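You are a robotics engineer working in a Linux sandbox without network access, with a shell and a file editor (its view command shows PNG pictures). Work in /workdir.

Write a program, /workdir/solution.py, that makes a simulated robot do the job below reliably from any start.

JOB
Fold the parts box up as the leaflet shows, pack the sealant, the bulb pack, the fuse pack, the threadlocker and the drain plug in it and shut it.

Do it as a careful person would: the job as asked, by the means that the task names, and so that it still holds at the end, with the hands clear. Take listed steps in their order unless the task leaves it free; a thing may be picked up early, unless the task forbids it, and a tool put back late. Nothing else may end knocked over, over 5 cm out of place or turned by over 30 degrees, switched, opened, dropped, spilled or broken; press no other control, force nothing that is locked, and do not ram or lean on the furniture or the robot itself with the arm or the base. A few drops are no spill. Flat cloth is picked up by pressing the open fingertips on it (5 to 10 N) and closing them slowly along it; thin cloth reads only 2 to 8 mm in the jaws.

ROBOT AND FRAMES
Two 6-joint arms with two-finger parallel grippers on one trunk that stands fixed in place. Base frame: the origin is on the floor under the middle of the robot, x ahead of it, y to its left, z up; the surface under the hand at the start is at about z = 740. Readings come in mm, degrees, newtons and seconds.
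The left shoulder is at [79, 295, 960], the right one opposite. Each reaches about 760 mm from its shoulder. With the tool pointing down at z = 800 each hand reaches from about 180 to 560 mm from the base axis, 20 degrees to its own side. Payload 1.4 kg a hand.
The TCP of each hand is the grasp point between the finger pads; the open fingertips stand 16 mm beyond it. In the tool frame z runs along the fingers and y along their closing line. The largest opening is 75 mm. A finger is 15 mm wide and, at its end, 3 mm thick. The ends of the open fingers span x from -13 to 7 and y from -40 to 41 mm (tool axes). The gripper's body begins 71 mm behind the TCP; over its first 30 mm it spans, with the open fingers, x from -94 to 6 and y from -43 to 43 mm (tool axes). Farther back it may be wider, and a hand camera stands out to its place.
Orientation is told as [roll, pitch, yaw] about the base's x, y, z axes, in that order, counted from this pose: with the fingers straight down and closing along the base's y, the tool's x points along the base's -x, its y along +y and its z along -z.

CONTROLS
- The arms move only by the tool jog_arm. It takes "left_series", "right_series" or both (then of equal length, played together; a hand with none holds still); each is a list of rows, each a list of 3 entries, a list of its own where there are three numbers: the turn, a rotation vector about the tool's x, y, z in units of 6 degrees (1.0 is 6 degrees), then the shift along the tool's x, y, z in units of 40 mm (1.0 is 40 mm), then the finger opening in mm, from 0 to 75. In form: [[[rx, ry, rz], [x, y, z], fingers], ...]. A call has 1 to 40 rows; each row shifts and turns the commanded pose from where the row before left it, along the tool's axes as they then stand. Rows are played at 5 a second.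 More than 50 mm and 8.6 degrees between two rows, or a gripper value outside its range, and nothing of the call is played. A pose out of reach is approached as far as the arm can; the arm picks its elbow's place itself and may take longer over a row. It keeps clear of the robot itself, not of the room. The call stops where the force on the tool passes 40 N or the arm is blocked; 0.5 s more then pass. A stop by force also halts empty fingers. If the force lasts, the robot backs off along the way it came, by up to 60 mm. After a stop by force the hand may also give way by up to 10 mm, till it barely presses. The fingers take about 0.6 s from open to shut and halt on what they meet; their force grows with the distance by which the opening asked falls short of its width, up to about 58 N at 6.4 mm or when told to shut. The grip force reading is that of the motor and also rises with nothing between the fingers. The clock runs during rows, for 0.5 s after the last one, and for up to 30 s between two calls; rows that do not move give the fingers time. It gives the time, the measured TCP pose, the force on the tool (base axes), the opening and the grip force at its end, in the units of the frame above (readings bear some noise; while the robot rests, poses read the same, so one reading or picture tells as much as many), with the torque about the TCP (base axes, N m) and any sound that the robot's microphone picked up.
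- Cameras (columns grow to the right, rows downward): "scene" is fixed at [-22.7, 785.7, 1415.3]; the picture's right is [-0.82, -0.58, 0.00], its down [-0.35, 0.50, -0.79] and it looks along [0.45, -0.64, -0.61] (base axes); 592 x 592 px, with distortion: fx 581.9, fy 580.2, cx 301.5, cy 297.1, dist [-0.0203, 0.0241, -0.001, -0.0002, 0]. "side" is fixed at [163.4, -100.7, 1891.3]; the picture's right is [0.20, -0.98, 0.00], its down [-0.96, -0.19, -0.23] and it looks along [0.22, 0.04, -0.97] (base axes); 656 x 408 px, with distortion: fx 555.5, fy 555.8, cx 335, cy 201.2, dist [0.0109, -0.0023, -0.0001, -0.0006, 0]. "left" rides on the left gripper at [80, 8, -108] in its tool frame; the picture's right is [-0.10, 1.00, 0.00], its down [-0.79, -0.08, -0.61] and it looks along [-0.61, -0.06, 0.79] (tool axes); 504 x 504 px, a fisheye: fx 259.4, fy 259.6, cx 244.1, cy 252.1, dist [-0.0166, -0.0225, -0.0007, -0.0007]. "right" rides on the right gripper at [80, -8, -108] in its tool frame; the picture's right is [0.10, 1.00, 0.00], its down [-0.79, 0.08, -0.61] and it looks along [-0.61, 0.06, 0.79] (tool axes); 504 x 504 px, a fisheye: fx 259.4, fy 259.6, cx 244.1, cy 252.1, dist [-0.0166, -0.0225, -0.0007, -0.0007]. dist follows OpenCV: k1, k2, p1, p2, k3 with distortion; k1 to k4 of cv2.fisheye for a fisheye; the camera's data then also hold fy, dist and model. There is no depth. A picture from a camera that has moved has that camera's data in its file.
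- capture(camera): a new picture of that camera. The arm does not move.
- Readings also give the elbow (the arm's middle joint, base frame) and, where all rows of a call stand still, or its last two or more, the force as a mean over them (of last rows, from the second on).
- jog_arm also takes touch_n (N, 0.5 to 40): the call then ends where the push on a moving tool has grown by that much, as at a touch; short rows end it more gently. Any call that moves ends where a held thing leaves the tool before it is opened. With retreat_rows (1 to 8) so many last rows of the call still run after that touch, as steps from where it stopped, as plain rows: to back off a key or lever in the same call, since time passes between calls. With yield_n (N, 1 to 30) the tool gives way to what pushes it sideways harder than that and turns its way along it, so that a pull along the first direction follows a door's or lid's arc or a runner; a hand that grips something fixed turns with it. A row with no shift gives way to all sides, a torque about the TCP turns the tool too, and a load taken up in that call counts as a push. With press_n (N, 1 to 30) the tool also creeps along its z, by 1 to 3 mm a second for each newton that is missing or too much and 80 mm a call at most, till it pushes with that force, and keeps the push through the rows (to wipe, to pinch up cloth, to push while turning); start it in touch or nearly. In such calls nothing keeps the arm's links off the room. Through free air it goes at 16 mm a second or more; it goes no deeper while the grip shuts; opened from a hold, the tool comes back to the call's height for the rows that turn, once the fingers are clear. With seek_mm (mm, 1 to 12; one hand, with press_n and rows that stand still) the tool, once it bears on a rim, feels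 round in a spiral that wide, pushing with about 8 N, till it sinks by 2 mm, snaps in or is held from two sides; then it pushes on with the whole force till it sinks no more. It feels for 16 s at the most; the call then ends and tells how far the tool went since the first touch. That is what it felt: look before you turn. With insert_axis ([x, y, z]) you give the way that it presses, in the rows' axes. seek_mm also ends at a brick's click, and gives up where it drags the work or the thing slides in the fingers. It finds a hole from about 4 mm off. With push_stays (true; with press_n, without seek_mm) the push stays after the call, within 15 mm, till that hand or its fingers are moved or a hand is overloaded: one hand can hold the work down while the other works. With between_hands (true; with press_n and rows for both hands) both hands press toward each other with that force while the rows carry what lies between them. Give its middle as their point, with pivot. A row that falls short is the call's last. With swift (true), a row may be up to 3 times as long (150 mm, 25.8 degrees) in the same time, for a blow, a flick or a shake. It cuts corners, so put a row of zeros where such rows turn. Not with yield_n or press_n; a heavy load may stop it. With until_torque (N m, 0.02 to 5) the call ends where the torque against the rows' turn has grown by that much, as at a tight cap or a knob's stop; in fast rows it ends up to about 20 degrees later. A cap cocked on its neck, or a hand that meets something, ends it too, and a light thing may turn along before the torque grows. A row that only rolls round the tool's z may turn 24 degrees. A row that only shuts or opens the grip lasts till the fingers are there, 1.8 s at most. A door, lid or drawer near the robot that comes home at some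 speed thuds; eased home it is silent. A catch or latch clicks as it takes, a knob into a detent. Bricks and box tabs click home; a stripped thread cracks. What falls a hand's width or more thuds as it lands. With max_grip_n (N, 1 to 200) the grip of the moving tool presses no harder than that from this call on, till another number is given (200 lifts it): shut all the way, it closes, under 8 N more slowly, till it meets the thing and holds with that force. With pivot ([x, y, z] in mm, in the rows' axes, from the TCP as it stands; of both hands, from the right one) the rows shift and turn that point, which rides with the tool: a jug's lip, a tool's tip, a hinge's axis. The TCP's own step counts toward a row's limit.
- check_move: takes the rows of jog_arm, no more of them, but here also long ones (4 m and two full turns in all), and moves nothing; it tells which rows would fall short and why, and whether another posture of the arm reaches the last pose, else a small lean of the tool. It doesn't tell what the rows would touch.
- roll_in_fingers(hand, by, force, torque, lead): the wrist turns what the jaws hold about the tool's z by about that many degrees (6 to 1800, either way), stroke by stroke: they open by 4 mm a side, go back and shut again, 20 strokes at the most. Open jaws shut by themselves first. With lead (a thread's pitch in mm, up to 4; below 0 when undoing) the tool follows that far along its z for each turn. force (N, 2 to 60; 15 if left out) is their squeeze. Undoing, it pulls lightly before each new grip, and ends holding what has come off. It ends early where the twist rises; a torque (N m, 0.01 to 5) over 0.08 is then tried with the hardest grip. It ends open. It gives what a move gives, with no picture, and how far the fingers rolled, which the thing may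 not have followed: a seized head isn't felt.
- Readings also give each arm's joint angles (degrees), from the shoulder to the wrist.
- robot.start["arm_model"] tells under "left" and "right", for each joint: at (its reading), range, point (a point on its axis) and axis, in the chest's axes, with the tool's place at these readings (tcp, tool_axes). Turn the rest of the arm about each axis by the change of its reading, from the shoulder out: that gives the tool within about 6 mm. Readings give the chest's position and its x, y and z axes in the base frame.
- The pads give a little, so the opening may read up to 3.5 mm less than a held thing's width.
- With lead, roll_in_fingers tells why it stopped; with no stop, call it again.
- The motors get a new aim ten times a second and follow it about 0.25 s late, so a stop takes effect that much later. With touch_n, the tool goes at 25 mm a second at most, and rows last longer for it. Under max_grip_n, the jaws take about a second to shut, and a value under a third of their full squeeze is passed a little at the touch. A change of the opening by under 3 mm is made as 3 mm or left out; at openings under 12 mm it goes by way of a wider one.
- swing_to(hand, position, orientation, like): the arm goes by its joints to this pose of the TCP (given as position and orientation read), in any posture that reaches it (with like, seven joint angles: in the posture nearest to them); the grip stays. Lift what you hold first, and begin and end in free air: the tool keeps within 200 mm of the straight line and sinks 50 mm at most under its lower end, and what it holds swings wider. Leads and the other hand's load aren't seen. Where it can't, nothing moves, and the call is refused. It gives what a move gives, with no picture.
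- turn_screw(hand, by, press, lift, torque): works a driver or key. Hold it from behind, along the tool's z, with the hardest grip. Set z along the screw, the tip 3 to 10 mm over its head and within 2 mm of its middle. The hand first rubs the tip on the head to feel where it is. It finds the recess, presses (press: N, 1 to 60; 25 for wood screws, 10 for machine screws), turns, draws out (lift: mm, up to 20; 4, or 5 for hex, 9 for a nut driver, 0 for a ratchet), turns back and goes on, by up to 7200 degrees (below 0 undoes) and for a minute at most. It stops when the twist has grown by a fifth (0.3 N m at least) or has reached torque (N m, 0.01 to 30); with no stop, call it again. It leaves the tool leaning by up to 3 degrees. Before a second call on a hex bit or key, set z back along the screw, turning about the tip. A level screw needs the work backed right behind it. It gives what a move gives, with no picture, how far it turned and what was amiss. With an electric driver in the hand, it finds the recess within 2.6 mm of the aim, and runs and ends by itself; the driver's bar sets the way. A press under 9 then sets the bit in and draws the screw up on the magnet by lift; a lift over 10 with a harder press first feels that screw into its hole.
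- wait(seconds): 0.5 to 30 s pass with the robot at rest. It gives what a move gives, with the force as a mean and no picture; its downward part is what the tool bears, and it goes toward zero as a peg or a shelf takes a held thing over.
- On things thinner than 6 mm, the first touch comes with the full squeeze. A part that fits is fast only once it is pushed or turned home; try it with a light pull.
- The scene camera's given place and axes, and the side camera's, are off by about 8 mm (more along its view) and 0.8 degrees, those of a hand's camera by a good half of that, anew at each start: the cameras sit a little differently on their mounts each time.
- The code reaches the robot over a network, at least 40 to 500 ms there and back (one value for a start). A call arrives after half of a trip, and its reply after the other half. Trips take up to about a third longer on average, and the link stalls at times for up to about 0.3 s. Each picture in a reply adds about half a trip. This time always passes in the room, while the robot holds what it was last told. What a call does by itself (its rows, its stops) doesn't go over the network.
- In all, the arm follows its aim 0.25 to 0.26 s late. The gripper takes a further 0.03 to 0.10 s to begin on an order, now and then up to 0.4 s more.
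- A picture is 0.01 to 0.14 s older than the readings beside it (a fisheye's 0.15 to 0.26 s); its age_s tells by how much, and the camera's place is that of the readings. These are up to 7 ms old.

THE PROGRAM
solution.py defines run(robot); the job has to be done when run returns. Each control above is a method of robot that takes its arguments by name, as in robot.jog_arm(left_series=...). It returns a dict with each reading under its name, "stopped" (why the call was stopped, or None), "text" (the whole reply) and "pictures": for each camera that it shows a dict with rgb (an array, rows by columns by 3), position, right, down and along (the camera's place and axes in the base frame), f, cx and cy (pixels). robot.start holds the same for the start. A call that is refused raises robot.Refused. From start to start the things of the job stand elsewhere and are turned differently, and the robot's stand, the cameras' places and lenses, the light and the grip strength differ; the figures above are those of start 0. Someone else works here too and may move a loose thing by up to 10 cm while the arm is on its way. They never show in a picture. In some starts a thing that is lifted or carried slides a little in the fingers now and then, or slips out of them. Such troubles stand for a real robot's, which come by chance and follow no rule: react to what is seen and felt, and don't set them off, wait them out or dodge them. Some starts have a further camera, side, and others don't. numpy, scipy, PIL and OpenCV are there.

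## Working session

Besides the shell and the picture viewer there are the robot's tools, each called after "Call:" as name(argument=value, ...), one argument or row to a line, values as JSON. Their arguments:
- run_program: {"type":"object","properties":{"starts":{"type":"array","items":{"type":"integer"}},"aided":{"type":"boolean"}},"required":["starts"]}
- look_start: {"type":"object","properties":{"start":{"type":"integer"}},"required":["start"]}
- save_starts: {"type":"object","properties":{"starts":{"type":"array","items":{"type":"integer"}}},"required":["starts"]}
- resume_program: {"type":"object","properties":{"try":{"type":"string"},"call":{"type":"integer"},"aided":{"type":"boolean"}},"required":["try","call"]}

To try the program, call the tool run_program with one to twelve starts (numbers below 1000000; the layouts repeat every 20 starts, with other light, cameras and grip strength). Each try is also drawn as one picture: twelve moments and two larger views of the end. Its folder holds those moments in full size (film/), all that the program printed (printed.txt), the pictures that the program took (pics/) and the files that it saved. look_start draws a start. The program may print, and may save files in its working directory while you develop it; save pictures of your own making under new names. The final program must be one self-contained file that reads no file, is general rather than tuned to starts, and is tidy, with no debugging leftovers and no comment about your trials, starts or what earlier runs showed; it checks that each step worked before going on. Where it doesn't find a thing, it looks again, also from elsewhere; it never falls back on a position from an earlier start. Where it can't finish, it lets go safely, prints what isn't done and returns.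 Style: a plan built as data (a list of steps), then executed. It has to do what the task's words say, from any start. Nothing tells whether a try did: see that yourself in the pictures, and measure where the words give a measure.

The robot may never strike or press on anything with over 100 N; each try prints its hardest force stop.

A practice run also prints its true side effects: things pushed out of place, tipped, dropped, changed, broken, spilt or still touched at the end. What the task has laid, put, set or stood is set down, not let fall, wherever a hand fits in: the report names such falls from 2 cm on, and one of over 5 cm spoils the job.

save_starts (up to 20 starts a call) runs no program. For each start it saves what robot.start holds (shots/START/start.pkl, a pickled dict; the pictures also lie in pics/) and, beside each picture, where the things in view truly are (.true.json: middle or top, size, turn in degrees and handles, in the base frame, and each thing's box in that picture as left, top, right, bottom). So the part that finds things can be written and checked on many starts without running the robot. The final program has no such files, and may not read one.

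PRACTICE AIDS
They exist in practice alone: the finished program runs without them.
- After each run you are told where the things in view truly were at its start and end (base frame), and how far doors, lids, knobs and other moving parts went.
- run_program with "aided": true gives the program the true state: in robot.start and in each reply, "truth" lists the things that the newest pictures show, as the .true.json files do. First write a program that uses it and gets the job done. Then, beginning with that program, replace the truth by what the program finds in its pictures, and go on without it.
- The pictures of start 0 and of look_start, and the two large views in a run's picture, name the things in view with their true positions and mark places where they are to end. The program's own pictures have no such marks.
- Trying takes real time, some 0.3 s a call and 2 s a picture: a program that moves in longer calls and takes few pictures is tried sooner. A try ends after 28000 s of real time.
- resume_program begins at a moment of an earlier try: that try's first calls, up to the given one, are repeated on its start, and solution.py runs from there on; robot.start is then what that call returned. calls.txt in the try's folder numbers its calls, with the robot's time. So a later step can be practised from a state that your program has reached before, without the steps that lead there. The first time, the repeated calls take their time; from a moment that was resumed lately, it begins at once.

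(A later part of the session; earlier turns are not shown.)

```bash
cd /workdir && wc -l src/*.py && cat src/p6_fold.py
```

```text
   212 src/p1_geometry.py
   113 src/p2_box.py
   440 src/p3_vision.py
    61 src/p45_calib.py
   185 src/p4_motion.py
   226 src/p5_bench.py
   428 src/p6_fold.py
   260 src/p7_pack.py
   196 src/p8_plan.py
  2121 total
# ---------------------------------------------------------------- folding

HEEL = vec(7, 0, 16)                                    # what touches first when the hand leans to its camera's side
USUAL_X = 374                                           # where the box lies unless the stand or the table's edge forbid it
SPOTS = {"front": [("inner wall", -165), ("front wall", -110), ("floor", -20)],
         "back": [("flap", 308), ("lid", 240), ("far wing", 228), ("lid", 170)]}


class Folder:
    """The hand movements that fold the box. Poses are told in the box's frame."""

    def __init__(self, bench):
        self.bench, self.box, self.hands = bench, bench.box, bench.hands
        names = ("left", "right") if self.box.mirrored else ("right", "left")
        self.front, self.back = (bench.arms[name] for name in names)
        self.arms = {"front": self.front, "back": self.back}
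        self.stations = self.choose_stations()
        self.station = self.stations["far"]

    def way(self, pose, opening=None, force=(0, 0, 0), at=fingertip()):
        flip = vec(1, -1, 1) if self.box.mirrored else 1
        return Way(self.box.tool_pose(pose), opening, self.box.pose[:3, :3] @ np.asarray(force, float), at * flip)

    def raise_hand(self, arm, height=70):
        """Takes off any force, then lifts the fingertips straight up to that height."""
        rise = TABLE + height - apply(arm.aim, fingertip())[2]
        self.bench.move(arm, Way(arm.aim), Way(shifted(arm.aim, Z * max(0, rise))), step=20)

    # ---- bringing the blank to where both hands can work at it

    def choose_stations(self):
        """Where the box is to lie for work on its far and its near side. They differ only where the stand is close."""
        def station(x):
            return (MIRROR if self.box.mirrored else np.eye(4)) @ frame(None, (x, -38, TABLE))

        outline, usual = np.c_[RIM_POINT, np.zeros(len(RIM_POINT))], np.clip(self.bench.table_edge + 102, USUAL_X, 390)
        far = next((x for x in np.arange(usual, 330, -2) if self.bench.gap_to_fixtures(carried(outline, station(x))) > 17), 330)
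        return {"far": station(far), "near": station(min(usual, far + 28))}

    def astray(self):
        """How far the floor's rim or the lid's lies off its place at the station; sideways it counts half."""
        ends = [(0, -80, 0), (0, 200, 0)]
        return (abs(apply(self.box.pose, ends) - apply(self.station, ends)) * (1, 0.5, 0)).max()

    def at_station(self):
        return self.astray() < (15 if abs(self.stations["far"][0, 3] - USUAL_X) < 6 else 8)

    def pressing(self, arm, spot, z, force=0, opening=24):
        x, y, pitch, turned = spot
        yaw = (90 - turned) * (1 if arm is self.front else -1)
        return self.way(hand_pose((x, y, z), yaw, pitch, at=HEEL), opening, (0, 0, -force), HEEL)

    def spot_to_slide(self, role):
        """Where a hand can press on flat card and reach all the way to the station."""
        arm, frames = self.arms[role], panel_frames(self.box.angles)

        def ease(spot):
            low, high = (self.pressing(arm, spot, z).pose for z in (2, 70))
            poses = [move @ pose for move in (np.eye(4), self.station @ inverse(self.box.pose)) for pose in (low, high)]
            body = arm.balls_at(arm.reach(shifted(low, 12 * Z))[0], 60)[:HAND_BALL_COUNT]
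            return min(8, self.box.gap(body) - 3, *(self.bench.leeway(arm, pose, 60) for pose in poses))

        return max(((x, y, pitch, turned) for name, y in SPOTS[role] if apply(frames[name], (0, y, 0))[2] < 4
                    for x in (0, -45, 45, 108) if inside_outline(vec(x, y)[None], PANELS[name].outline)[0]
                    for pitch in (15, 30, 45) for turned in (0, 25, 50, 75, -25)), key=ease)

    def slide_to_station(self, press=13):
        """Both hands press on the card and slide it over the table. The soft arms catch up as the press eases."""
        spots = {arm: self.spot_to_slide(role) for role, arm in self.arms.items()}
        for arm, spot in spots.items():
            self.bench.travel(arm, self.pressing(arm, spot, 70, opening=60))
        for heights, step in (([(10, 0)], 20), ([(2, 0), (2, press)], 4)):
            self.hands.move({arm: [self.pressing(arm, spot, *height, None) for height in heights]
                             for arm, spot in spots.items()}, step=step)
        shift, yaw = (self.station - self.box.pose)[:3, 3], heading(self.station @ inverse(self.box.pose))
        shares, paths = np.linspace(0, 1, int(max(norm(shift) / 7, abs(yaw) / 1.5)) + 2), {}
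        for arm in spots:
            poses = [shifted(about(self.box.pose[:3, 3], Z, yaw * share) @ arm.aim, shift * share) for share in shares]
            force = press * (0.35 * unit((poses[1] - poses[0])[:3, 3]) - Z)
            easing = [Way(poses[-1], None, force * share, HEEL) for share in np.linspace(0.9, 0.2, 8)]
            paths[arm] = [Way(pose, None, force, HEEL) for pose in poses] + easing
        before = [apply(arm.pose, HEEL) * (1, 1, 0) for arm in spots]
        self.hands.move(paths, step=20, still=1)
        after = [apply(arm.pose, HEEL) * (1, 1, 0) for arm in spots]
        yaw = math.degrees(math.asin(np.cross(unit(before[1] - before[0]), unit(after[1] - after[0]))[2]))
        self.box.pose = shifted(about(before[0], Z, yaw) @ self.box.pose, after[0] - before[0])
        for arm in spots:
            arm.aim = shifted(arm.pose, 3 * Z)
        self.hands.move({arm: [Way(arm.aim), Way(shifted(arm.aim, 68 * Z))] for arm in spots}, step=20)
        self.bench.measure(self.front)

    def lead_to_station(self):
        """One hand takes the box by its finished front wall and leads it over the table."""
        self.bench.go_to(self.back, *PARKED)
        self.grip_front(self.front)
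        self.box.pose = self.station
        self.hands.track(self.front, [self.gripping_front(28, 0, 2)], step=6, rotation=2)
        self.ungrip_front(self.front)
        self.bench.measure(self.front)

    # ---- holding the box for the other hand

    def press_card(self, arm, x, y, pitch=40):
        """Presses the card on the table with the fingertips."""
        def at_height(z, force=0):
            return self.pressing(arm, (x, y, pitch, 0), z, force)

        self.bench.approach(arm, lambda: at_height(75))
        self.bench.move(arm, at_height(12), step=20)
        self.bench.move(arm, at_height(2), at_height(2, 22), step=4)

    def gripping_front(self, z, opening, force=0):
        return self.way(hand_pose((30, -78, z), 0, 10), opening, (0, 0, -force))

    def grip_front(self, arm):
        """Grips the front wall, so that the box can neither slide nor tip."""
        self.bench.approach(arm, lambda: self.gripping_front(90, 32))
        self.bench.move(arm, self.gripping_front(28, 32), step=12)
        self.bench.move(arm, self.gripping_front(28, 0), still=4, max_grip_n=35)
        self.bench.move(arm, self.gripping_front(28, 0, 10))

    def ungrip_front(self, arm):
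        self.bench.move(arm, self.gripping_front(28, 0), self.gripping_front(28, 32), max_grip_n=200)
        self.bench.move(arm, self.gripping_front(90, 32), step=15, still=2)

    def on_front(self, y, z, force=0):
        at = fingertip(1, 14)
        return self.way(hand_pose((40, y, z), 0, 0, 55, at), 14, (0, 0, -force), at)

    def press_front(self, arm):
        """Presses on the front wall's top, with the hand leaning out of the lid's way."""
        self.bench.approach(arm, lambda: self.on_front(-95, 95))
        self.bench.move(arm, self.on_front(-78, 63), step=12)
        self.bench.move(arm, self.on_front(-77.5, 55), self.on_front(-77.5, 55, 18), step=4)

    def free_front(self, arm):
        self.bench.move(arm, self.on_front(-77, 56), self.on_front(-85, 62), self.on_front(-135, 66), step=10)

    # ---- single panels

    def break_crease(self, arm, name, along, yaw, pitch=0, angle=45, press=30, inward=0.13):
        """Lifts a flat panel: one fingertip presses behind the crease, the other takes its edge, and the hand rolls."""
        panel = PANELS[name]
        out, axis = panel.outward, fold_axis(name)
        behind = 16 if name == "inner wall" else 9      # the wall top is too narrow to press on
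        span = panel.length + behind
        inner = -np.sign(rz(yaw)[:, 1] @ out)
        point = panel.hinge + abs(axis) * along - behind * out + Z * (CARD / 2 - 1)

        def rolled(by, opening, height=0, force=0, command=None):
            at = fingertip(inner, opening) + vec(6 * (pitch > 0), 0, 0)
            pose = about(point, axis, by - 3.5) @ hand_pose(point, yaw, pitch, at=at)
            return self.way(shifted(pose, Z * height), opening if command is None else command, -force * (Z + inward * out), at)

        wide, tight = min(75, span + 7), span - 3
        self.bench.approach(arm, lambda: rolled(6, wide, 35))
        self.bench.move(arm, rolled(6, wide, 9), step=20)
        self.bench.move(arm, rolled(4, wide), rolled(0, wide, force=press), step=4)
        self.bench.move(arm, rolled(0, tight, force=press, command=0), still=4, max_grip_n=25)
        self.bench.move(arm, *(rolled(by, tight, force=press, command=0) for by in range(3, angle + 1, 3)), step=12)
        self.bench.move(arm, rolled(angle, tight, force=press, command=wide), rolled(angle, wide), rolled(angle - 10, wide, 50),
                        step=15, still=2, max_grip_n=200)

    def fold_over(self, arm, name, along, yaw, pitch, peak, press, dwell, roll=0, opening=56, look_from=16):
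        """Takes a raised panel by its edge, folds it over as far as `peak` and keeps it pressed there."""
        panel, start = PANELS[name], min(88, self.box.angles[name])
        out, axis, length, radius = panel.outward, fold_axis(name), panel.length, 35
        hinge = panel.hinge + abs(axis) * along
        at = fingertip(np.sign(rz(yaw)[:, 1] @ out), opening) + 6 * X

        def tip(u, z, push=0, toward=90):
            c, s = cos_sin(toward)
            return self.way(hand_pose(hinge + u * out + z * Z, yaw, pitch, roll, at), opening, push * (c * Z - s * out), at)

        def behind(angle, push=0, gap=1.4):
            (c, s), lever = cos_sin(angle), np.interp(angle, (120, 150), (radius, length - 13.5))
            return tip(lever * c + gap * s, lever * s - gap * c, push, min(160, 1.25 * angle - 22.5))

        def felt():
            spot = apply(inverse(self.box.pose) @ arm.pose, tip(0, 0).at) - hinge
            return math.degrees(math.atan2(spot[2], spot @ out)) % 360

        def resistance(angle):
            return 5 * min(1, (angle - start + 5) / 55)

        def at_edge(angle):
            c, s = cos_sin(angle)
            below = np.interp(angle, (start, start + 30), (depth, 9))
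            return tip(length * c - 9 * max(0, 1 - angle / 70), length * s - below, resistance(angle))

        edge = length * vec(*cos_sin(start))
        depth = min(edge[1] - 4, length - radius)
        self.bench.approach(arm, lambda: tip(edge[0] + 10, edge[1] + 35))
        self.bench.move(arm, tip(edge[0] + 10, edge[1] - depth), step=15)
        self.bench.move(arm, *map(at_edge, np.arange(start, 94, 8)))
        ways = [behind(angle, resistance(angle)) for angle in (104, 120, 136) if angle <= peak]
        trim = self.hands.track(arm, ways, within=4, step=5)
        if peak > 136:
            self.bench.move(arm, *(behind(136 + (peak - 136) * share, 5 + (press - 5) * share)._replace(trim=trim * (1 - share))
                                   for share in (0.3, 0.6, 1)), step=4, still=2)
            for more in (4, 8):
                if felt() < peak - 1:
                    self.bench.move(arm, behind(peak, press + more), still=2)
        self.hands.robot.wait(seconds=dwell)
        self.bench.move(arm, *(behind(angle, gap=4) for angle in np.arange(peak - 10, 85, -12)),
                        tip(16, radius), tip(16, length + 25), tip(look_from, length + 30), step=14, still=2)

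    def fold_ear(self, arm, side, end, peak, dwell, pitch=0):
        """Grips an ear of a standing side and turns it in about its crease, as far as `peak`."""
        s, e = {"far": 1, "near": -1}[side], {"back": 1, "front": -1}[end]
        wall = side + " side"
        hinge = vec(101.5 * s, 78.2 * e, 35)
        grip = hand_pose(hinge + Y * e * (39 + 5 * s), -90 * s * e, np.interp(self.box.pose[0, 3], (370, 386), (pitch, 0)))
        rest = self.box.angles[f"{side} {end} ear"]

        def turned(angle, opening, height=0, lean=88, first=-90):
            """Up to the angle `first` the fingers only push the ear, and the hand does not turn with it."""
            pose = about(hinge, Z, s * e * angle) @ grip
            pose = about(apply(pose, fingertip()), Z, s * e * max(0, first - angle)) @ pose
            return self.way(shifted(about(PANELS[wall].hinge, fold_axis(wall), lean - 90) @ pose, Z * height), opening)

        def ease(first):
            return min(8, *(self.bench.leeway(arm, turned(angle, 0, first=first).pose, 50) for angle in (rest, first)))

        first = max(np.arange(rest, rest + 70, 3), key=ease)
        wide, lean = min(75, 30 + first - rest), self.box.angles[wall]
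        self.bench.approach(arm, lambda: turned(rest, wide, 55, lean, first))
        self.bench.move(arm, turned(rest, wide, 0, lean, first), step=15)
        self.bench.move(arm, *(turned(rest + (first - rest) * share, wide * (1 - share) + 13 * share, first=first)
                               for share in (0.25, 0.5, 0.75, 1)))
        self.bench.move(arm, turned(first, 0), still=4, max_grip_n=25)
        self.bench.move(arm, *(turned(angle, 0) for angle in np.linspace(first, peak, 20)[1:]),
                        step=10, rotation=8, still=5 * dwell)
        self.bench.move(arm, *(turned(angle, 0) for angle in np.linspace(peak, 86, 9)[1:]), turned(86, 0, lean=95),
                        step=10, rotation=8.2)
        self.bench.move(arm, turned(86, 26, lean=95), still=1, max_grip_n=200)
        self.bench.move(arm, turned(86, 26, 55, 95), step=20, still=2)

    # ---- the double front wall

    @staticmethod
    def on_inner_wall(wall, curl, along):
        """A point on the inner wall's outer face, `along` from its crease."""
        return apply(panel_frames(FLAT | {"front wall": wall, "inner wall": curl})["inner wall"], (0, -141.3 - along, 0))

    def raise_front(self, arm, x=-5, pitch=30):
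        """Scoops under the inner wall's edge, grips it, curls it over and raises the front wall with it."""
        def scoop(point, force=(0, 0, 0)):
            at = fingertip(-1, 32) + 6 * X
            return self.way(about(point, X, 45) @ hand_pose(point + x * X, 0, pitch, 0, at), 32, force, at)

        def held(wall, curl, opening=0, drawn=0, force=(0, 0, 0)):
            point = self.on_inner_wall(wall, curl, 22 + drawn) + x * X
            pose = hand_pose(point, 0, pitch, 0, fingertip(-1, CARD) + 6 * X)
            return self.way(about(point, X, 90 - wall - curl) @ pose, opening, force)

        self.bench.approach(arm, lambda: scoop(vec(0, -206, 40)))
        edge = self.on_inner_wall(self.box.angles["front wall"], self.box.angles["inner wall"], 50.9)
        self.bench.move(arm, scoop(vec(0, -206, 14)), step=15)
        self.bench.move(arm, scoop(vec(0, -206, 6)), scoop(vec(0, edge[1] + 12, 6)),
                        scoop(self.on_inner_wall(8, 37, 22), (0, 2, 2)), held(8, 37, 13), step=5)
        self.bench.move(arm, held(8, 37), still=4, max_grip_n=40)
        path = [held(8 + 82 * share, 37 + 3 * share, force=(0, 2 + 2 * share, -2.5)) for share in np.linspace(0, 1, 16)[1:]]
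        self.bench.move(arm, *path, step=10, rotation=7.5, still=1)
        self.hands.track(arm, path[-1:], within=4, still=10)
        self.bench.move(arm, held(70, 34), held(52, 26), step=10, rotation=7.5)
        self.bench.move(arm, held(52, 26, 22), held(52, 26, 22, 55), step=15, max_grip_n=200, still=2)

    def break_wall_top(self, arm, x=-5, pitch=30):
        """Grips the inner wall and the narrow wall top together and bends them about the front wall's upper crease."""
        def held(wall, facing, opening=0, drawn=0):
            crease = apply(panel_frames(FLAT | {"front wall": wall})["front wall"], PANELS["wall top"].hinge + x * X)
            pose = hand_pose(crease + (drawn - 1) * Z, 0, pitch, 0, HEEL)
            return self.way(about(crease, X, 90 - facing) @ pose, opening, at=HEEL)

        rest = np.cumsum([self.box.angles["front wall"], self.box.angles["inner wall"]])
        self.bench.approach(arm, lambda: held(*rest, 24, 80))
        self.bench.move(arm, held(*rest, 24, 15), step=15)
        self.hands.track(arm, [held(*rest, 24)], within=1.5, times=2)
        self.bench.move(arm, held(*rest), still=4, max_grip_n=200)
        self.bench.move(arm, *(held(*angles) for angles in np.linspace(rest, (90, 135), 9)[1:]), rotation=7.5, still=3)
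        self.bench.move(arm, held(70, 100), held(52, 75), step=10, rotation=7.5)
        self.bench.move(arm, held(52, 75, 24), held(52, 75, 24, 80), step=15, still=2)

    def roll_front(self, arm, along=32):
        """One fingertip turns the inner wall down over the ears; then both fingers squeeze it home."""
        def prongs(point, roll, opening, force=(0, 0)):
            at = fingertip(1, opening)
            return self.way(hand_pose(point, 0, 0, roll, at), opening, (0, *force), at)

        def pushing(facing):
            wall = np.interp(facing, (first, max(160, first + 50)), (rest, 91))
            roll, inward, down = (np.interp(facing, (140, 160, 180, 215, 245), values) for values in (
                (45, 42, 28, 5, 0), (3, 5, 5, 4, 2), (1, 2, 3, 4, 3)))
            point = self.on_inner_wall(wall, facing - wall, along + np.interp(facing, (200, 245), (0, 6)))
            outside = -83.5 - 48 * cos_sin(wall)[0] - 20 * (facing < 135)
            return prongs(point, roll, min(75, (point[1] - outside) / cos_sin(roll)[0]), (inward, -down))

        rest = self.box.angles["front wall"]
        first = rest + self.box.angles["inner wall"]
        touch = self.on_inner_wall(rest, first - rest, along)
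        self.bench.approach(arm, lambda: prongs(touch + vec(0, -45, 25), 45, 50))
        self.bench.move(arm, prongs(touch + vec(0, -14, 2), 45, 50), step=15)
        self.hands.track(arm, map(pushing, np.arange(245, first + 5, -17)[::-1]), step=6, times=2, within=4)
        self.bench.move(arm, prongs((0, -55, 20), 0, 36, (-1, -3)), prongs((0, -52, 12), -3, 38, (0, -3)),
                        prongs((0, -51, 5), -5, 40, (0, -5)), step=4, still=1)
        self.hook_tabs(arm)

    def hook_tabs(self, arm):
        """Squeezes the inner wall upright at its foot, then rolls the hand, which shears the tabs down into their slots."""
        def squeezing(roll, opening, down, height=7, command=0):
            at = fingertip(-1, opening)
            pose = about(vec(0, -83, 53), X, min(0, roll + 5)) @ hand_pose((0, -83, height), 0, 0, max(roll, -5), at)
            return self.way(pose, command, (0, 0, -down), at)

        self.bench.move(arm, squeezing(-5, 26, 3), still=4, max_grip_n=25)
        self.bench.move(arm, squeezing(-5, 16, 2), still=4, max_grip_n=200)
        self.bench.move(arm, squeezing(-3, 10, 4, 9), still=1, max_grip_n=12)
        for roll in (-10, -15, -20):
            self.bench.move(arm, squeezing(roll, 10 - 0.6 * (roll + 5), 7, 9), rotation=3, still=1)
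        self.bench.move(arm, squeezing(-20, 19, 0, 13, 24), still=1, max_grip_n=200)
        self.bench.move(arm, squeezing(-20, 25, 0, 17, 34), squeezing(0, 15, 0, 17, 50))
        self.bench.move(arm, squeezing(0, 15, 0, 118, 50), step=20, still=2)

    def press_tabs(self, arm, press=24):
        """Presses on the wall's top, in the middle and then over each tab, until both have clicked home."""
        def on_top(x, z, force=0):
            return self.way(hand_pose((x, -78, z), 90), 20, (0, 0, -force))

        self.bench.approach(arm, lambda: on_top(0, 85))
        for x in (0, 55, -55):
            self.bench.move(arm, on_top(x, 85), on_top(x, 60), step=10)
            self.bench.move(arm, on_top(x, 55), on_top(x, 55, press), step=4, still=2)
            self.bench.move(arm, on_top(x, 55), on_top(x, 110), step=12, still=2)
            if self.hands.heard.count("click") >= 2:
                break

    # ---- the lid

    @staticmethod
    def on_lid(name, along, depth, wall, lid, flap=0, x=0):
        """A point of the lid or the flap at these angles: `along` from its crease and `depth` from its outer face."""
        angles = FLAT | {"back wall": wall, "lid": lid, "flap": flap}
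        return apply(panel_frames(angles)[name], (x, PANELS[name].hinge[1] + along, depth))

    def lift_lid(self, arm, wall=55, pitch=35):
        """Grips the flap and lifts the lid and the back wall with it."""
        rest = self.box.angles["flap"]

        def held(angle, flap, opening=0, drawn=0):
            point = self.on_lid("flap", 24 + drawn, CARD / 2, angle, 0, flap)
            return self.way(about(point, X, angle + flap - 90) @ hand_pose(point, 0, pitch), opening)

        self.bench.approach(arm, lambda: held(0, rest, 30, 50))
        self.bench.move(arm, held(0, rest, 30), step=12)
        self.bench.move(arm, held(0, rest), still=4, max_grip_n=25)
        self.bench.move(arm, *(held(angle, min(rest, 138 - angle)) for angle in np.linspace(0, wall, 12)[1:]), step=14, still=10)
        self.bench.move(arm, *(held(angle, min(rest, 138 - angle)) for angle in np.linspace(wall, 18, 5)[1:]), step=20)
        self.bench.move(arm, held(18, rest, 36), held(18, rest, 36, 55), step=15, max_grip_n=200, still=2)

    def pushing_lid(self, wall, lid, along=132, gap=0, force=0, pitch=10, x=0):
        point = self.on_lid("lid", along, -gap, wall, lid, x=x)
        roll = np.interp(wall + lid, (90, 170), (-52, -40))
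        c, s = cos_sin(wall + lid)
        return self.way(about(point, X, roll) @ hand_pose(point, 0, pitch), 14, force * vec(0, -s, c))

    def raise_back(self, arm):
        """Reaches under the lifted lid, pushes the back wall upright, bends the lid a little and eases off again."""
        self.bench.travel(arm, self.pushing_lid(14, 0, 205))
        self.bench.move(arm, self.pushing_lid(5, 0, 185), self.pushing_lid(5, 0), step=12)
        self.bench.move(arm, *(self.pushing_lid(wall, 0, 132, 4, 1.5) for wall in np.linspace(10, 90, 12)), step=14)
        self.bench.move(arm, *(self.pushing_lid(91, lid, 132, 3, 1.5) for lid in np.linspace(0, 25, 5)[1:]), step=14, still=10)
        self.bench.move(arm, self.pushing_lid(90, 10, 132, 5), *(self.pushing_lid(wall, 10, 132, 15) for wall in (80, 65, 50, 38)),
                        step=15, still=2)

    def on_top_of_lid(self, lid, reach, roll, opening, force=0, gap=0, wall=88):
        """One fingertip on the lid, `reach` from its front edge."""
        at = fingertip(1, opening)
        point = self.on_lid("lid", PANELS["lid"].length - reach, -gap, wall, lid, x=-15)
        return self.way(hand_pose(point, 0, 18, roll, at), opening, (0, 0, -force), at)

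    def on_corner(self, lid, flap, reach, force=(5, -1), low=27, wall=88):
        """One fingertip on the lid, `reach` from its front edge, and the other on the flap."""
        upper = self.on_lid("lid", PANELS["lid"].length - reach, 0, wall, lid)
        line = upper - self.on_lid("flap", low, 0, wall, lid, flap)
        way = self.on_top_of_lid(lid, reach, math.degrees(math.atan2(line[2], line[1])), norm(line), wall=wall)
        return way._replace(force=self.box.pose[:3, :3] @ (0, *force))

    def shut_lid(self, arm):
        """Pushes the lid over, bends the flap in with the other finger and tucks it behind the front wall."""
        start, bent = self.box.angles["back wall"], min(40, self.box.angles["lid"])
        self.bench.travel(arm, self.pushing_lid(start - 3, self.box.angles["lid"], 132, 22))
        self.bench.move(arm, *(self.pushing_lid(wall, bent, 122, 4, 1, 14, -10) for wall in np.linspace(start, 90, 6)), step=14)
        self.bench.move(arm, *(self.pushing_lid(90, lid, 122, 3, 1, 18, -15) for lid in np.linspace(bent, 44, 6)[1:]), step=14)
        trim = self.hands.track(arm, [self.on_top_of_lid(50, 34, -44, 60), self.on_top_of_lid(50, 38, -22, 60),
                                      self.on_corner(50, 68, 40, (0, 0), 30), self.on_corner(52, 88, 42, (3, -1), 29),
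                                      self.on_corner(56, 106, 46)], within=3, step=5)
        for flap in (114, 120, 128):
            trim = self.hands.track(arm, [self.on_corner(64, flap, 54)], within=3, trim=trim, step=5)
            self.hands.track(arm, [self.on_corner(71, flap, 64), self.on_corner(78, flap - 5, 70)],
                             within=3, times=2, trim=trim, step=5)
            down = [self.on_top_of_lid(lid, 70, -18, 75, 2) for lid in (79, 86)]
            self.hands.track(arm, down, within=4, times=2, trim=trim, step=5, rotation=4)
            if arm.miss(down[-1]) < 10:
                break
            again = [self.on_top_of_lid(72, 52, -18, 75), self.on_corner(74, 70, 52, (0, 0)), self.on_corner(72, 100, 56)]
            self.hands.track(arm, again, within=4, times=2, trim=trim, step=5)
        else:
            raise Trouble("the flap does not go in behind the front wall")
        self.bench.move(arm, self.on_top_of_lid(86, 70, -18, 75, gap=25), self.on_seam(120), step=10, still=2)

    def on_seam(self, z, force=0):
        """One fingertip over the front wall's top and the other over the lid."""
        at = fingertip(-1, 22) + 6 * X
        return self.way(hand_pose((-15, -76.5, z), 0, 25, 0, at), 22, (0, 0, -force), at)

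    def press_lid(self, arm):
        """Presses the lid down flush with the front wall, then leaves it to itself for a while."""
        self.bench.approach(arm, lambda: self.on_seam(120))
        self.bench.move(arm, self.on_seam(80), step=12)
        for force in (10, 18, 26):
            self.bench.move(arm, self.on_seam(56, 3), self.on_seam(56, force), step=4, still=2)
            if apply(arm.pose, HEEL)[2] < TABLE + 59:
                break
        self.bench.move(arm, self.on_seam(56), self.on_seam(130), step=10)
        self.hands.robot.wait(seconds=8)
```

```bash
cd /workdir && cat src/p8_plan.py && cat dev/use.sh && cat dev/ed.py
```

```text
# ---------------------------------------------------------------- the plan

# How the idle hand holds the box: what takes hold, what lets go, and the arguments of the former.
Hold = namedtuple("Hold", "take free how")
GRIPPING_FRONT = Hold(Folder.grip_front, Folder.ungrip_front, ())
PRESSING_FRONT = Hold(Folder.press_front, Folder.free_front, ())
ON_FLOOR, ON_FRONT_WALL, ON_LID, BESIDE_WINGS, BESIDE_FLAP = (
    Hold(Folder.press_card, Folder.raise_hand, spot) for spot in ((0, 60), (-15, -124, 45), (0, 235), (0, 135, 30), (0, 158, 38)))

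# A step of folding: `states` are those that the box may be in after it, `least` has the angles that its creases
# must then have kept, `station` names where the box is to lie, and `needs` an earlier step that it builds on.
Fold = namedtuple("Fold", "title action hand how hold states least station needs", defaults=(None, None))
Chore = namedtuple("Chore", "title action how needs", defaults=((), None))


def crack(hand, name, **how):
    return Fold(f"lift the {name}", Folder.break_crease, hand, dict(how, name=name), None,
                [{name: (-2, 50)}], {name: 14}, "near" if "near" in name else "far")


def side(end, **how):
    name, ears = f"{end} side", [f"{end} front ear", f"{end} back ear"]
    how = dict(name=name, along=-55, yaw=90, pitch=38, peak=156, press=19, dwell=15, **how)
    states = [{name: (35, 125)} | dict.fromkeys(ears, (-70, 10)), {name: (0, 35)} | dict.fromkeys(ears, 0)]
    return Fold(f"fold up the {name}", Folder.fold_over, "front", how, ON_FLOOR, states, {name: 90}, end, f"lift the {name}")


def ear(hand, end, hold, peak, pitch=0):
    name = f"{end} {hand} ear"
    return Fold(f"turn in the {name}", Folder.fold_ear, hand, dict(side=end, end=hand, peak=peak, dwell=3, pitch=pitch), hold,
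                [{name: (-60, 100)}], {name: 78}, "near")


def wing(end, **how):
    name = f"{end} wing"
    how = dict(name=name, along=18, yaw=-90, pitch=38, peak=162, press=16, dwell=1, **how)
    return Fold(f"fold up the {name}", Folder.fold_over, "back", how, BESIDE_WINGS,
                [{name: (0, 130)}], {name: 90}, end, f"lift the {name}")


RAISED = [{"front wall": (0, 80), "inner wall": (0, 60)}]
ROLLED = [LOCKED, {"front wall": (35, 75), "inner wall": (50, 140)}]
SHUT = [{"back wall": 88, "lid": (68, 98), "flap": 88}, {"back wall": (30, 85), "lid": (0, 70), "flap": 70}]
PLAN = [
    Chore("look round", "look_round"),
    Chore("make room and bring the blank near", "settle"),
    crack("front", "inner wall", along=0, yaw=0, pitch=15, angle=54),
    crack("front", "far side", along=-60, yaw=90, pitch=15),
    crack("back", "far wing", along=10, yaw=-90),
    crack("back", "flap", along=0, yaw=0),
    side("far"),
    crack("back", "near wing", along=10, yaw=-90, angle=42, inward=0.22),
    crack("front", "near side", along=-60, yaw=90, angle=42, inward=0.22),
    side("near", opening=74, roll=3),
    ear("back", "far", ON_FRONT_WALL, 156, 15),
    ear("back", "near", ON_FRONT_WALL, 156),
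    ear("front", "far", ON_LID, 152, 10),
    ear("front", "near", ON_LID, 152),
    Fold("raise the front wall", Folder.raise_front, "front", {}, ON_LID, RAISED, {"front wall": 35}),
    Fold("break the crease of the wall top", Folder.break_wall_top, "front", {}, ON_LID, RAISED, {"front wall": 35}),
    Fold("roll the inner wall in", Folder.roll_front, "front", {}, ON_LID, ROLLED, {"inner wall": 160}),
    Fold("press the tabs home", Folder.press_tabs, "front", {}, ON_LID, ROLLED, {"inner wall": 160},
         needs="roll the inner wall in"),
    wing("near", opening=66),
    wing("far", look_from=-45),
    Fold("fold up the flap", Folder.fold_over, "back",
         dict(name="flap", along=0, yaw=0, pitch=15, peak=120, press=18, dwell=1, roll=-25, opening=30), BESIDE_FLAP,
         [{"flap": (0, 110)}], {"flap": 55}, "near", "lift the flap"),
    *(Chore(f"pack the {name}", "pack", (name,)) for name in KINDS),
    Fold("lift the lid", Folder.lift_lid, "back", {}, GRIPPING_FRONT, [{"back wall": (0, 45)}], {"back wall": 7}),
    Fold("fold up the back wall", Folder.raise_back, "back", {}, GRIPPING_FRONT,
         [{"back wall": (5, 85), "lid": 10}], {"back wall": 28}),
    Fold("tuck the lid in", Folder.shut_lid, "back", {}, PRESSING_FRONT, SHUT, {"lid": 81}),
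    Fold("press the lid home", Folder.press_lid, "back", {}, None, SHUT, {"lid": 89}, needs="tuck the lid in"),
]
STEPS = {step.title: step for step in PLAN}


class Job:
    """Works through a plan; each step is checked, and tried again if it did not do."""

    def __init__(self, robot):
        self.bench = Bench(robot)
        self.folder = self.packer = None
        self.holder, self.hold = None, None
        self.unmeasured = False                         # the box has been worked on but not seen since

    def look_round(self):
        self.bench.survey()
        self.folder = Folder(self.bench)
        self.packer = Packer(self.bench, self.folder.stations["near"])

    def settle(self):
        """Brings the box to its station."""
        self.let_go()
        self.packer.make_room()
        for _ in range(3):
            if self.folder.astray() > 5:
                self.folder.lead_to_station() if self.bench.box.locked else self.folder.slide_to_station()
        if self.folder.astray() > 15:
            raise Trouble("the box does not come to its place")

    def pack(self, name):
        self.let_go()
        if self.folder.astray() > 30:
            self.settle()
        self.packer.pack(name)

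    def let_go(self):
        holder, hold = self.holder, self.hold
        self.holder, self.hold = None, None
        if hold:
            hold.free(self.folder, holder)

    def fold(self, step):
        arm = self.folder.arms[step.hand]
        idle = self.bench.hands.other(arm)
        if self.unmeasured:
            raise Trouble("it is not known how the box stands")
        self.folder.station = self.folder.stations.get(step.station, self.folder.station)
        shut = self.bench.box.angles["lid"] > 70
        if self.folder.astray() > 30 and not shut or step.station and not self.folder.at_station():
            self.settle()
        if (self.holder, self.hold) != (idle, step.hold):
            self.let_go()
            self.bench.go_to(arm if step.hold else idle, *PARKED)
            if step.hold:
                step.hold.take(self.folder, idle, *step.hold.how)
                self.holder, self.hold = idle, step.hold
        step.action(self.folder, arm, **step.how)

    def recover(self):
        """Frees both hands after something has gone wrong."""
        for arm in sorted(self.bench.arms.values(), key=lambda arm: arm is self.holder):
            try:
                self.let_go() if arm is self.holder else self.bench.back_off(arm)
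            except Trouble as trouble:
                print(f"The {arm.name} hand is not free yet: {trouble}.")

    def attempt(self, step):
        """Tries a step once and tells whether it is done."""
        try:
            self.fold(step) if isinstance(step, Fold) else getattr(self, step.action)(*step.how)
        except Trouble as trouble:
            print(f"While trying to {step.title}: {trouble}.")
            self.recover()
            return isinstance(step, Fold) and self.has_kept(step, [True])
        return isinstance(step, Chore) or self.has_kept(step, [False, True])

    def holds(self, step):
        return all(self.bench.box.angles[name] >= least for name, least in step.least.items())

    def has_kept(self, step, looks):
        """Measures the creases of a step; each look is taken from above or from where the hand is."""
        arm, self.unmeasured = self.folder.arms[step.hand], True
        try:
            for from_above in looks:
                if from_above:
                    self.bench.look_down_on_box(arm)
                self.bench.measure(arm, step.states)
                self.unmeasured = False
                if self.holds(step):
                    return True
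        except Trouble as trouble:
            print(f"After trying to {step.title}: {trouble}.")
        return False

    def achieve(self, step, tries=5):
        """Tries a step until it is done, making good in between what it builds on."""
        for _ in range(tries):
            if self.attempt(step):
                return True
            if step.needs and not self.holds(STEPS[step.needs]) and not self.achieve(STEPS[step.needs], 2):
                break
        return False

    def work(self, plan):
        """Gives the steps that could not be done."""
        return list(itertools.dropwhile(self.achieve, plan))

    def finish(self):
        self.recover()
        for arm in self.bench.arms.values():
            try:
                self.bench.go_to(arm, *PARKED)
            except Trouble as trouble:
                print(f"The {arm.name} hand stays where it is: {trouble}.")


def run(robot):
    job = Job(robot)
    try:
        left = job.work(PLAN)
    finally:
        job.finish()
    print("Not done: " + "; ".join(step.title for step in left) if left else "The box is folded, packed and shut.")
#!/bin/bash
# use.sh dev | final
cd /workdir
if [ "$1" = final ]; then python -c "
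import sys; sys.path.insert(0,'dev'); import mk; open('solution.py','w').write(mk.source())"
else printf "import sys; sys.path.insert(0,'/workdir/dev')\nfrom dj import *\ndef run(robot): dev_run(robot$2)\n" > solution.py; fi
python -c "import solution" && wc -l solution.py
import glob
def sub(part,a,b,n=1):
    p=glob.glob(f'/workdir/src/{part}_*.py')[0] if not part.startswith('/') else part;s=open(p).read()
    assert s.count(a)>=1,(part,a[:60]);assert n is None or s.count(a)==n,(part,s.count(a),a[:60])
    open(p,'w').write(s.replace(a,b))
def cut(part,a,z,b):
    """replaces from a up to (not including) z"""
    p=glob.glob(f'/workdir/src/{part}_*.py')[0] if not part.startswith('/') else part;s=open(p).read()
    i=s.index(a);j=s.index(z,i+1);open(p,'w').write(s[:i]+b+s[j:])
```

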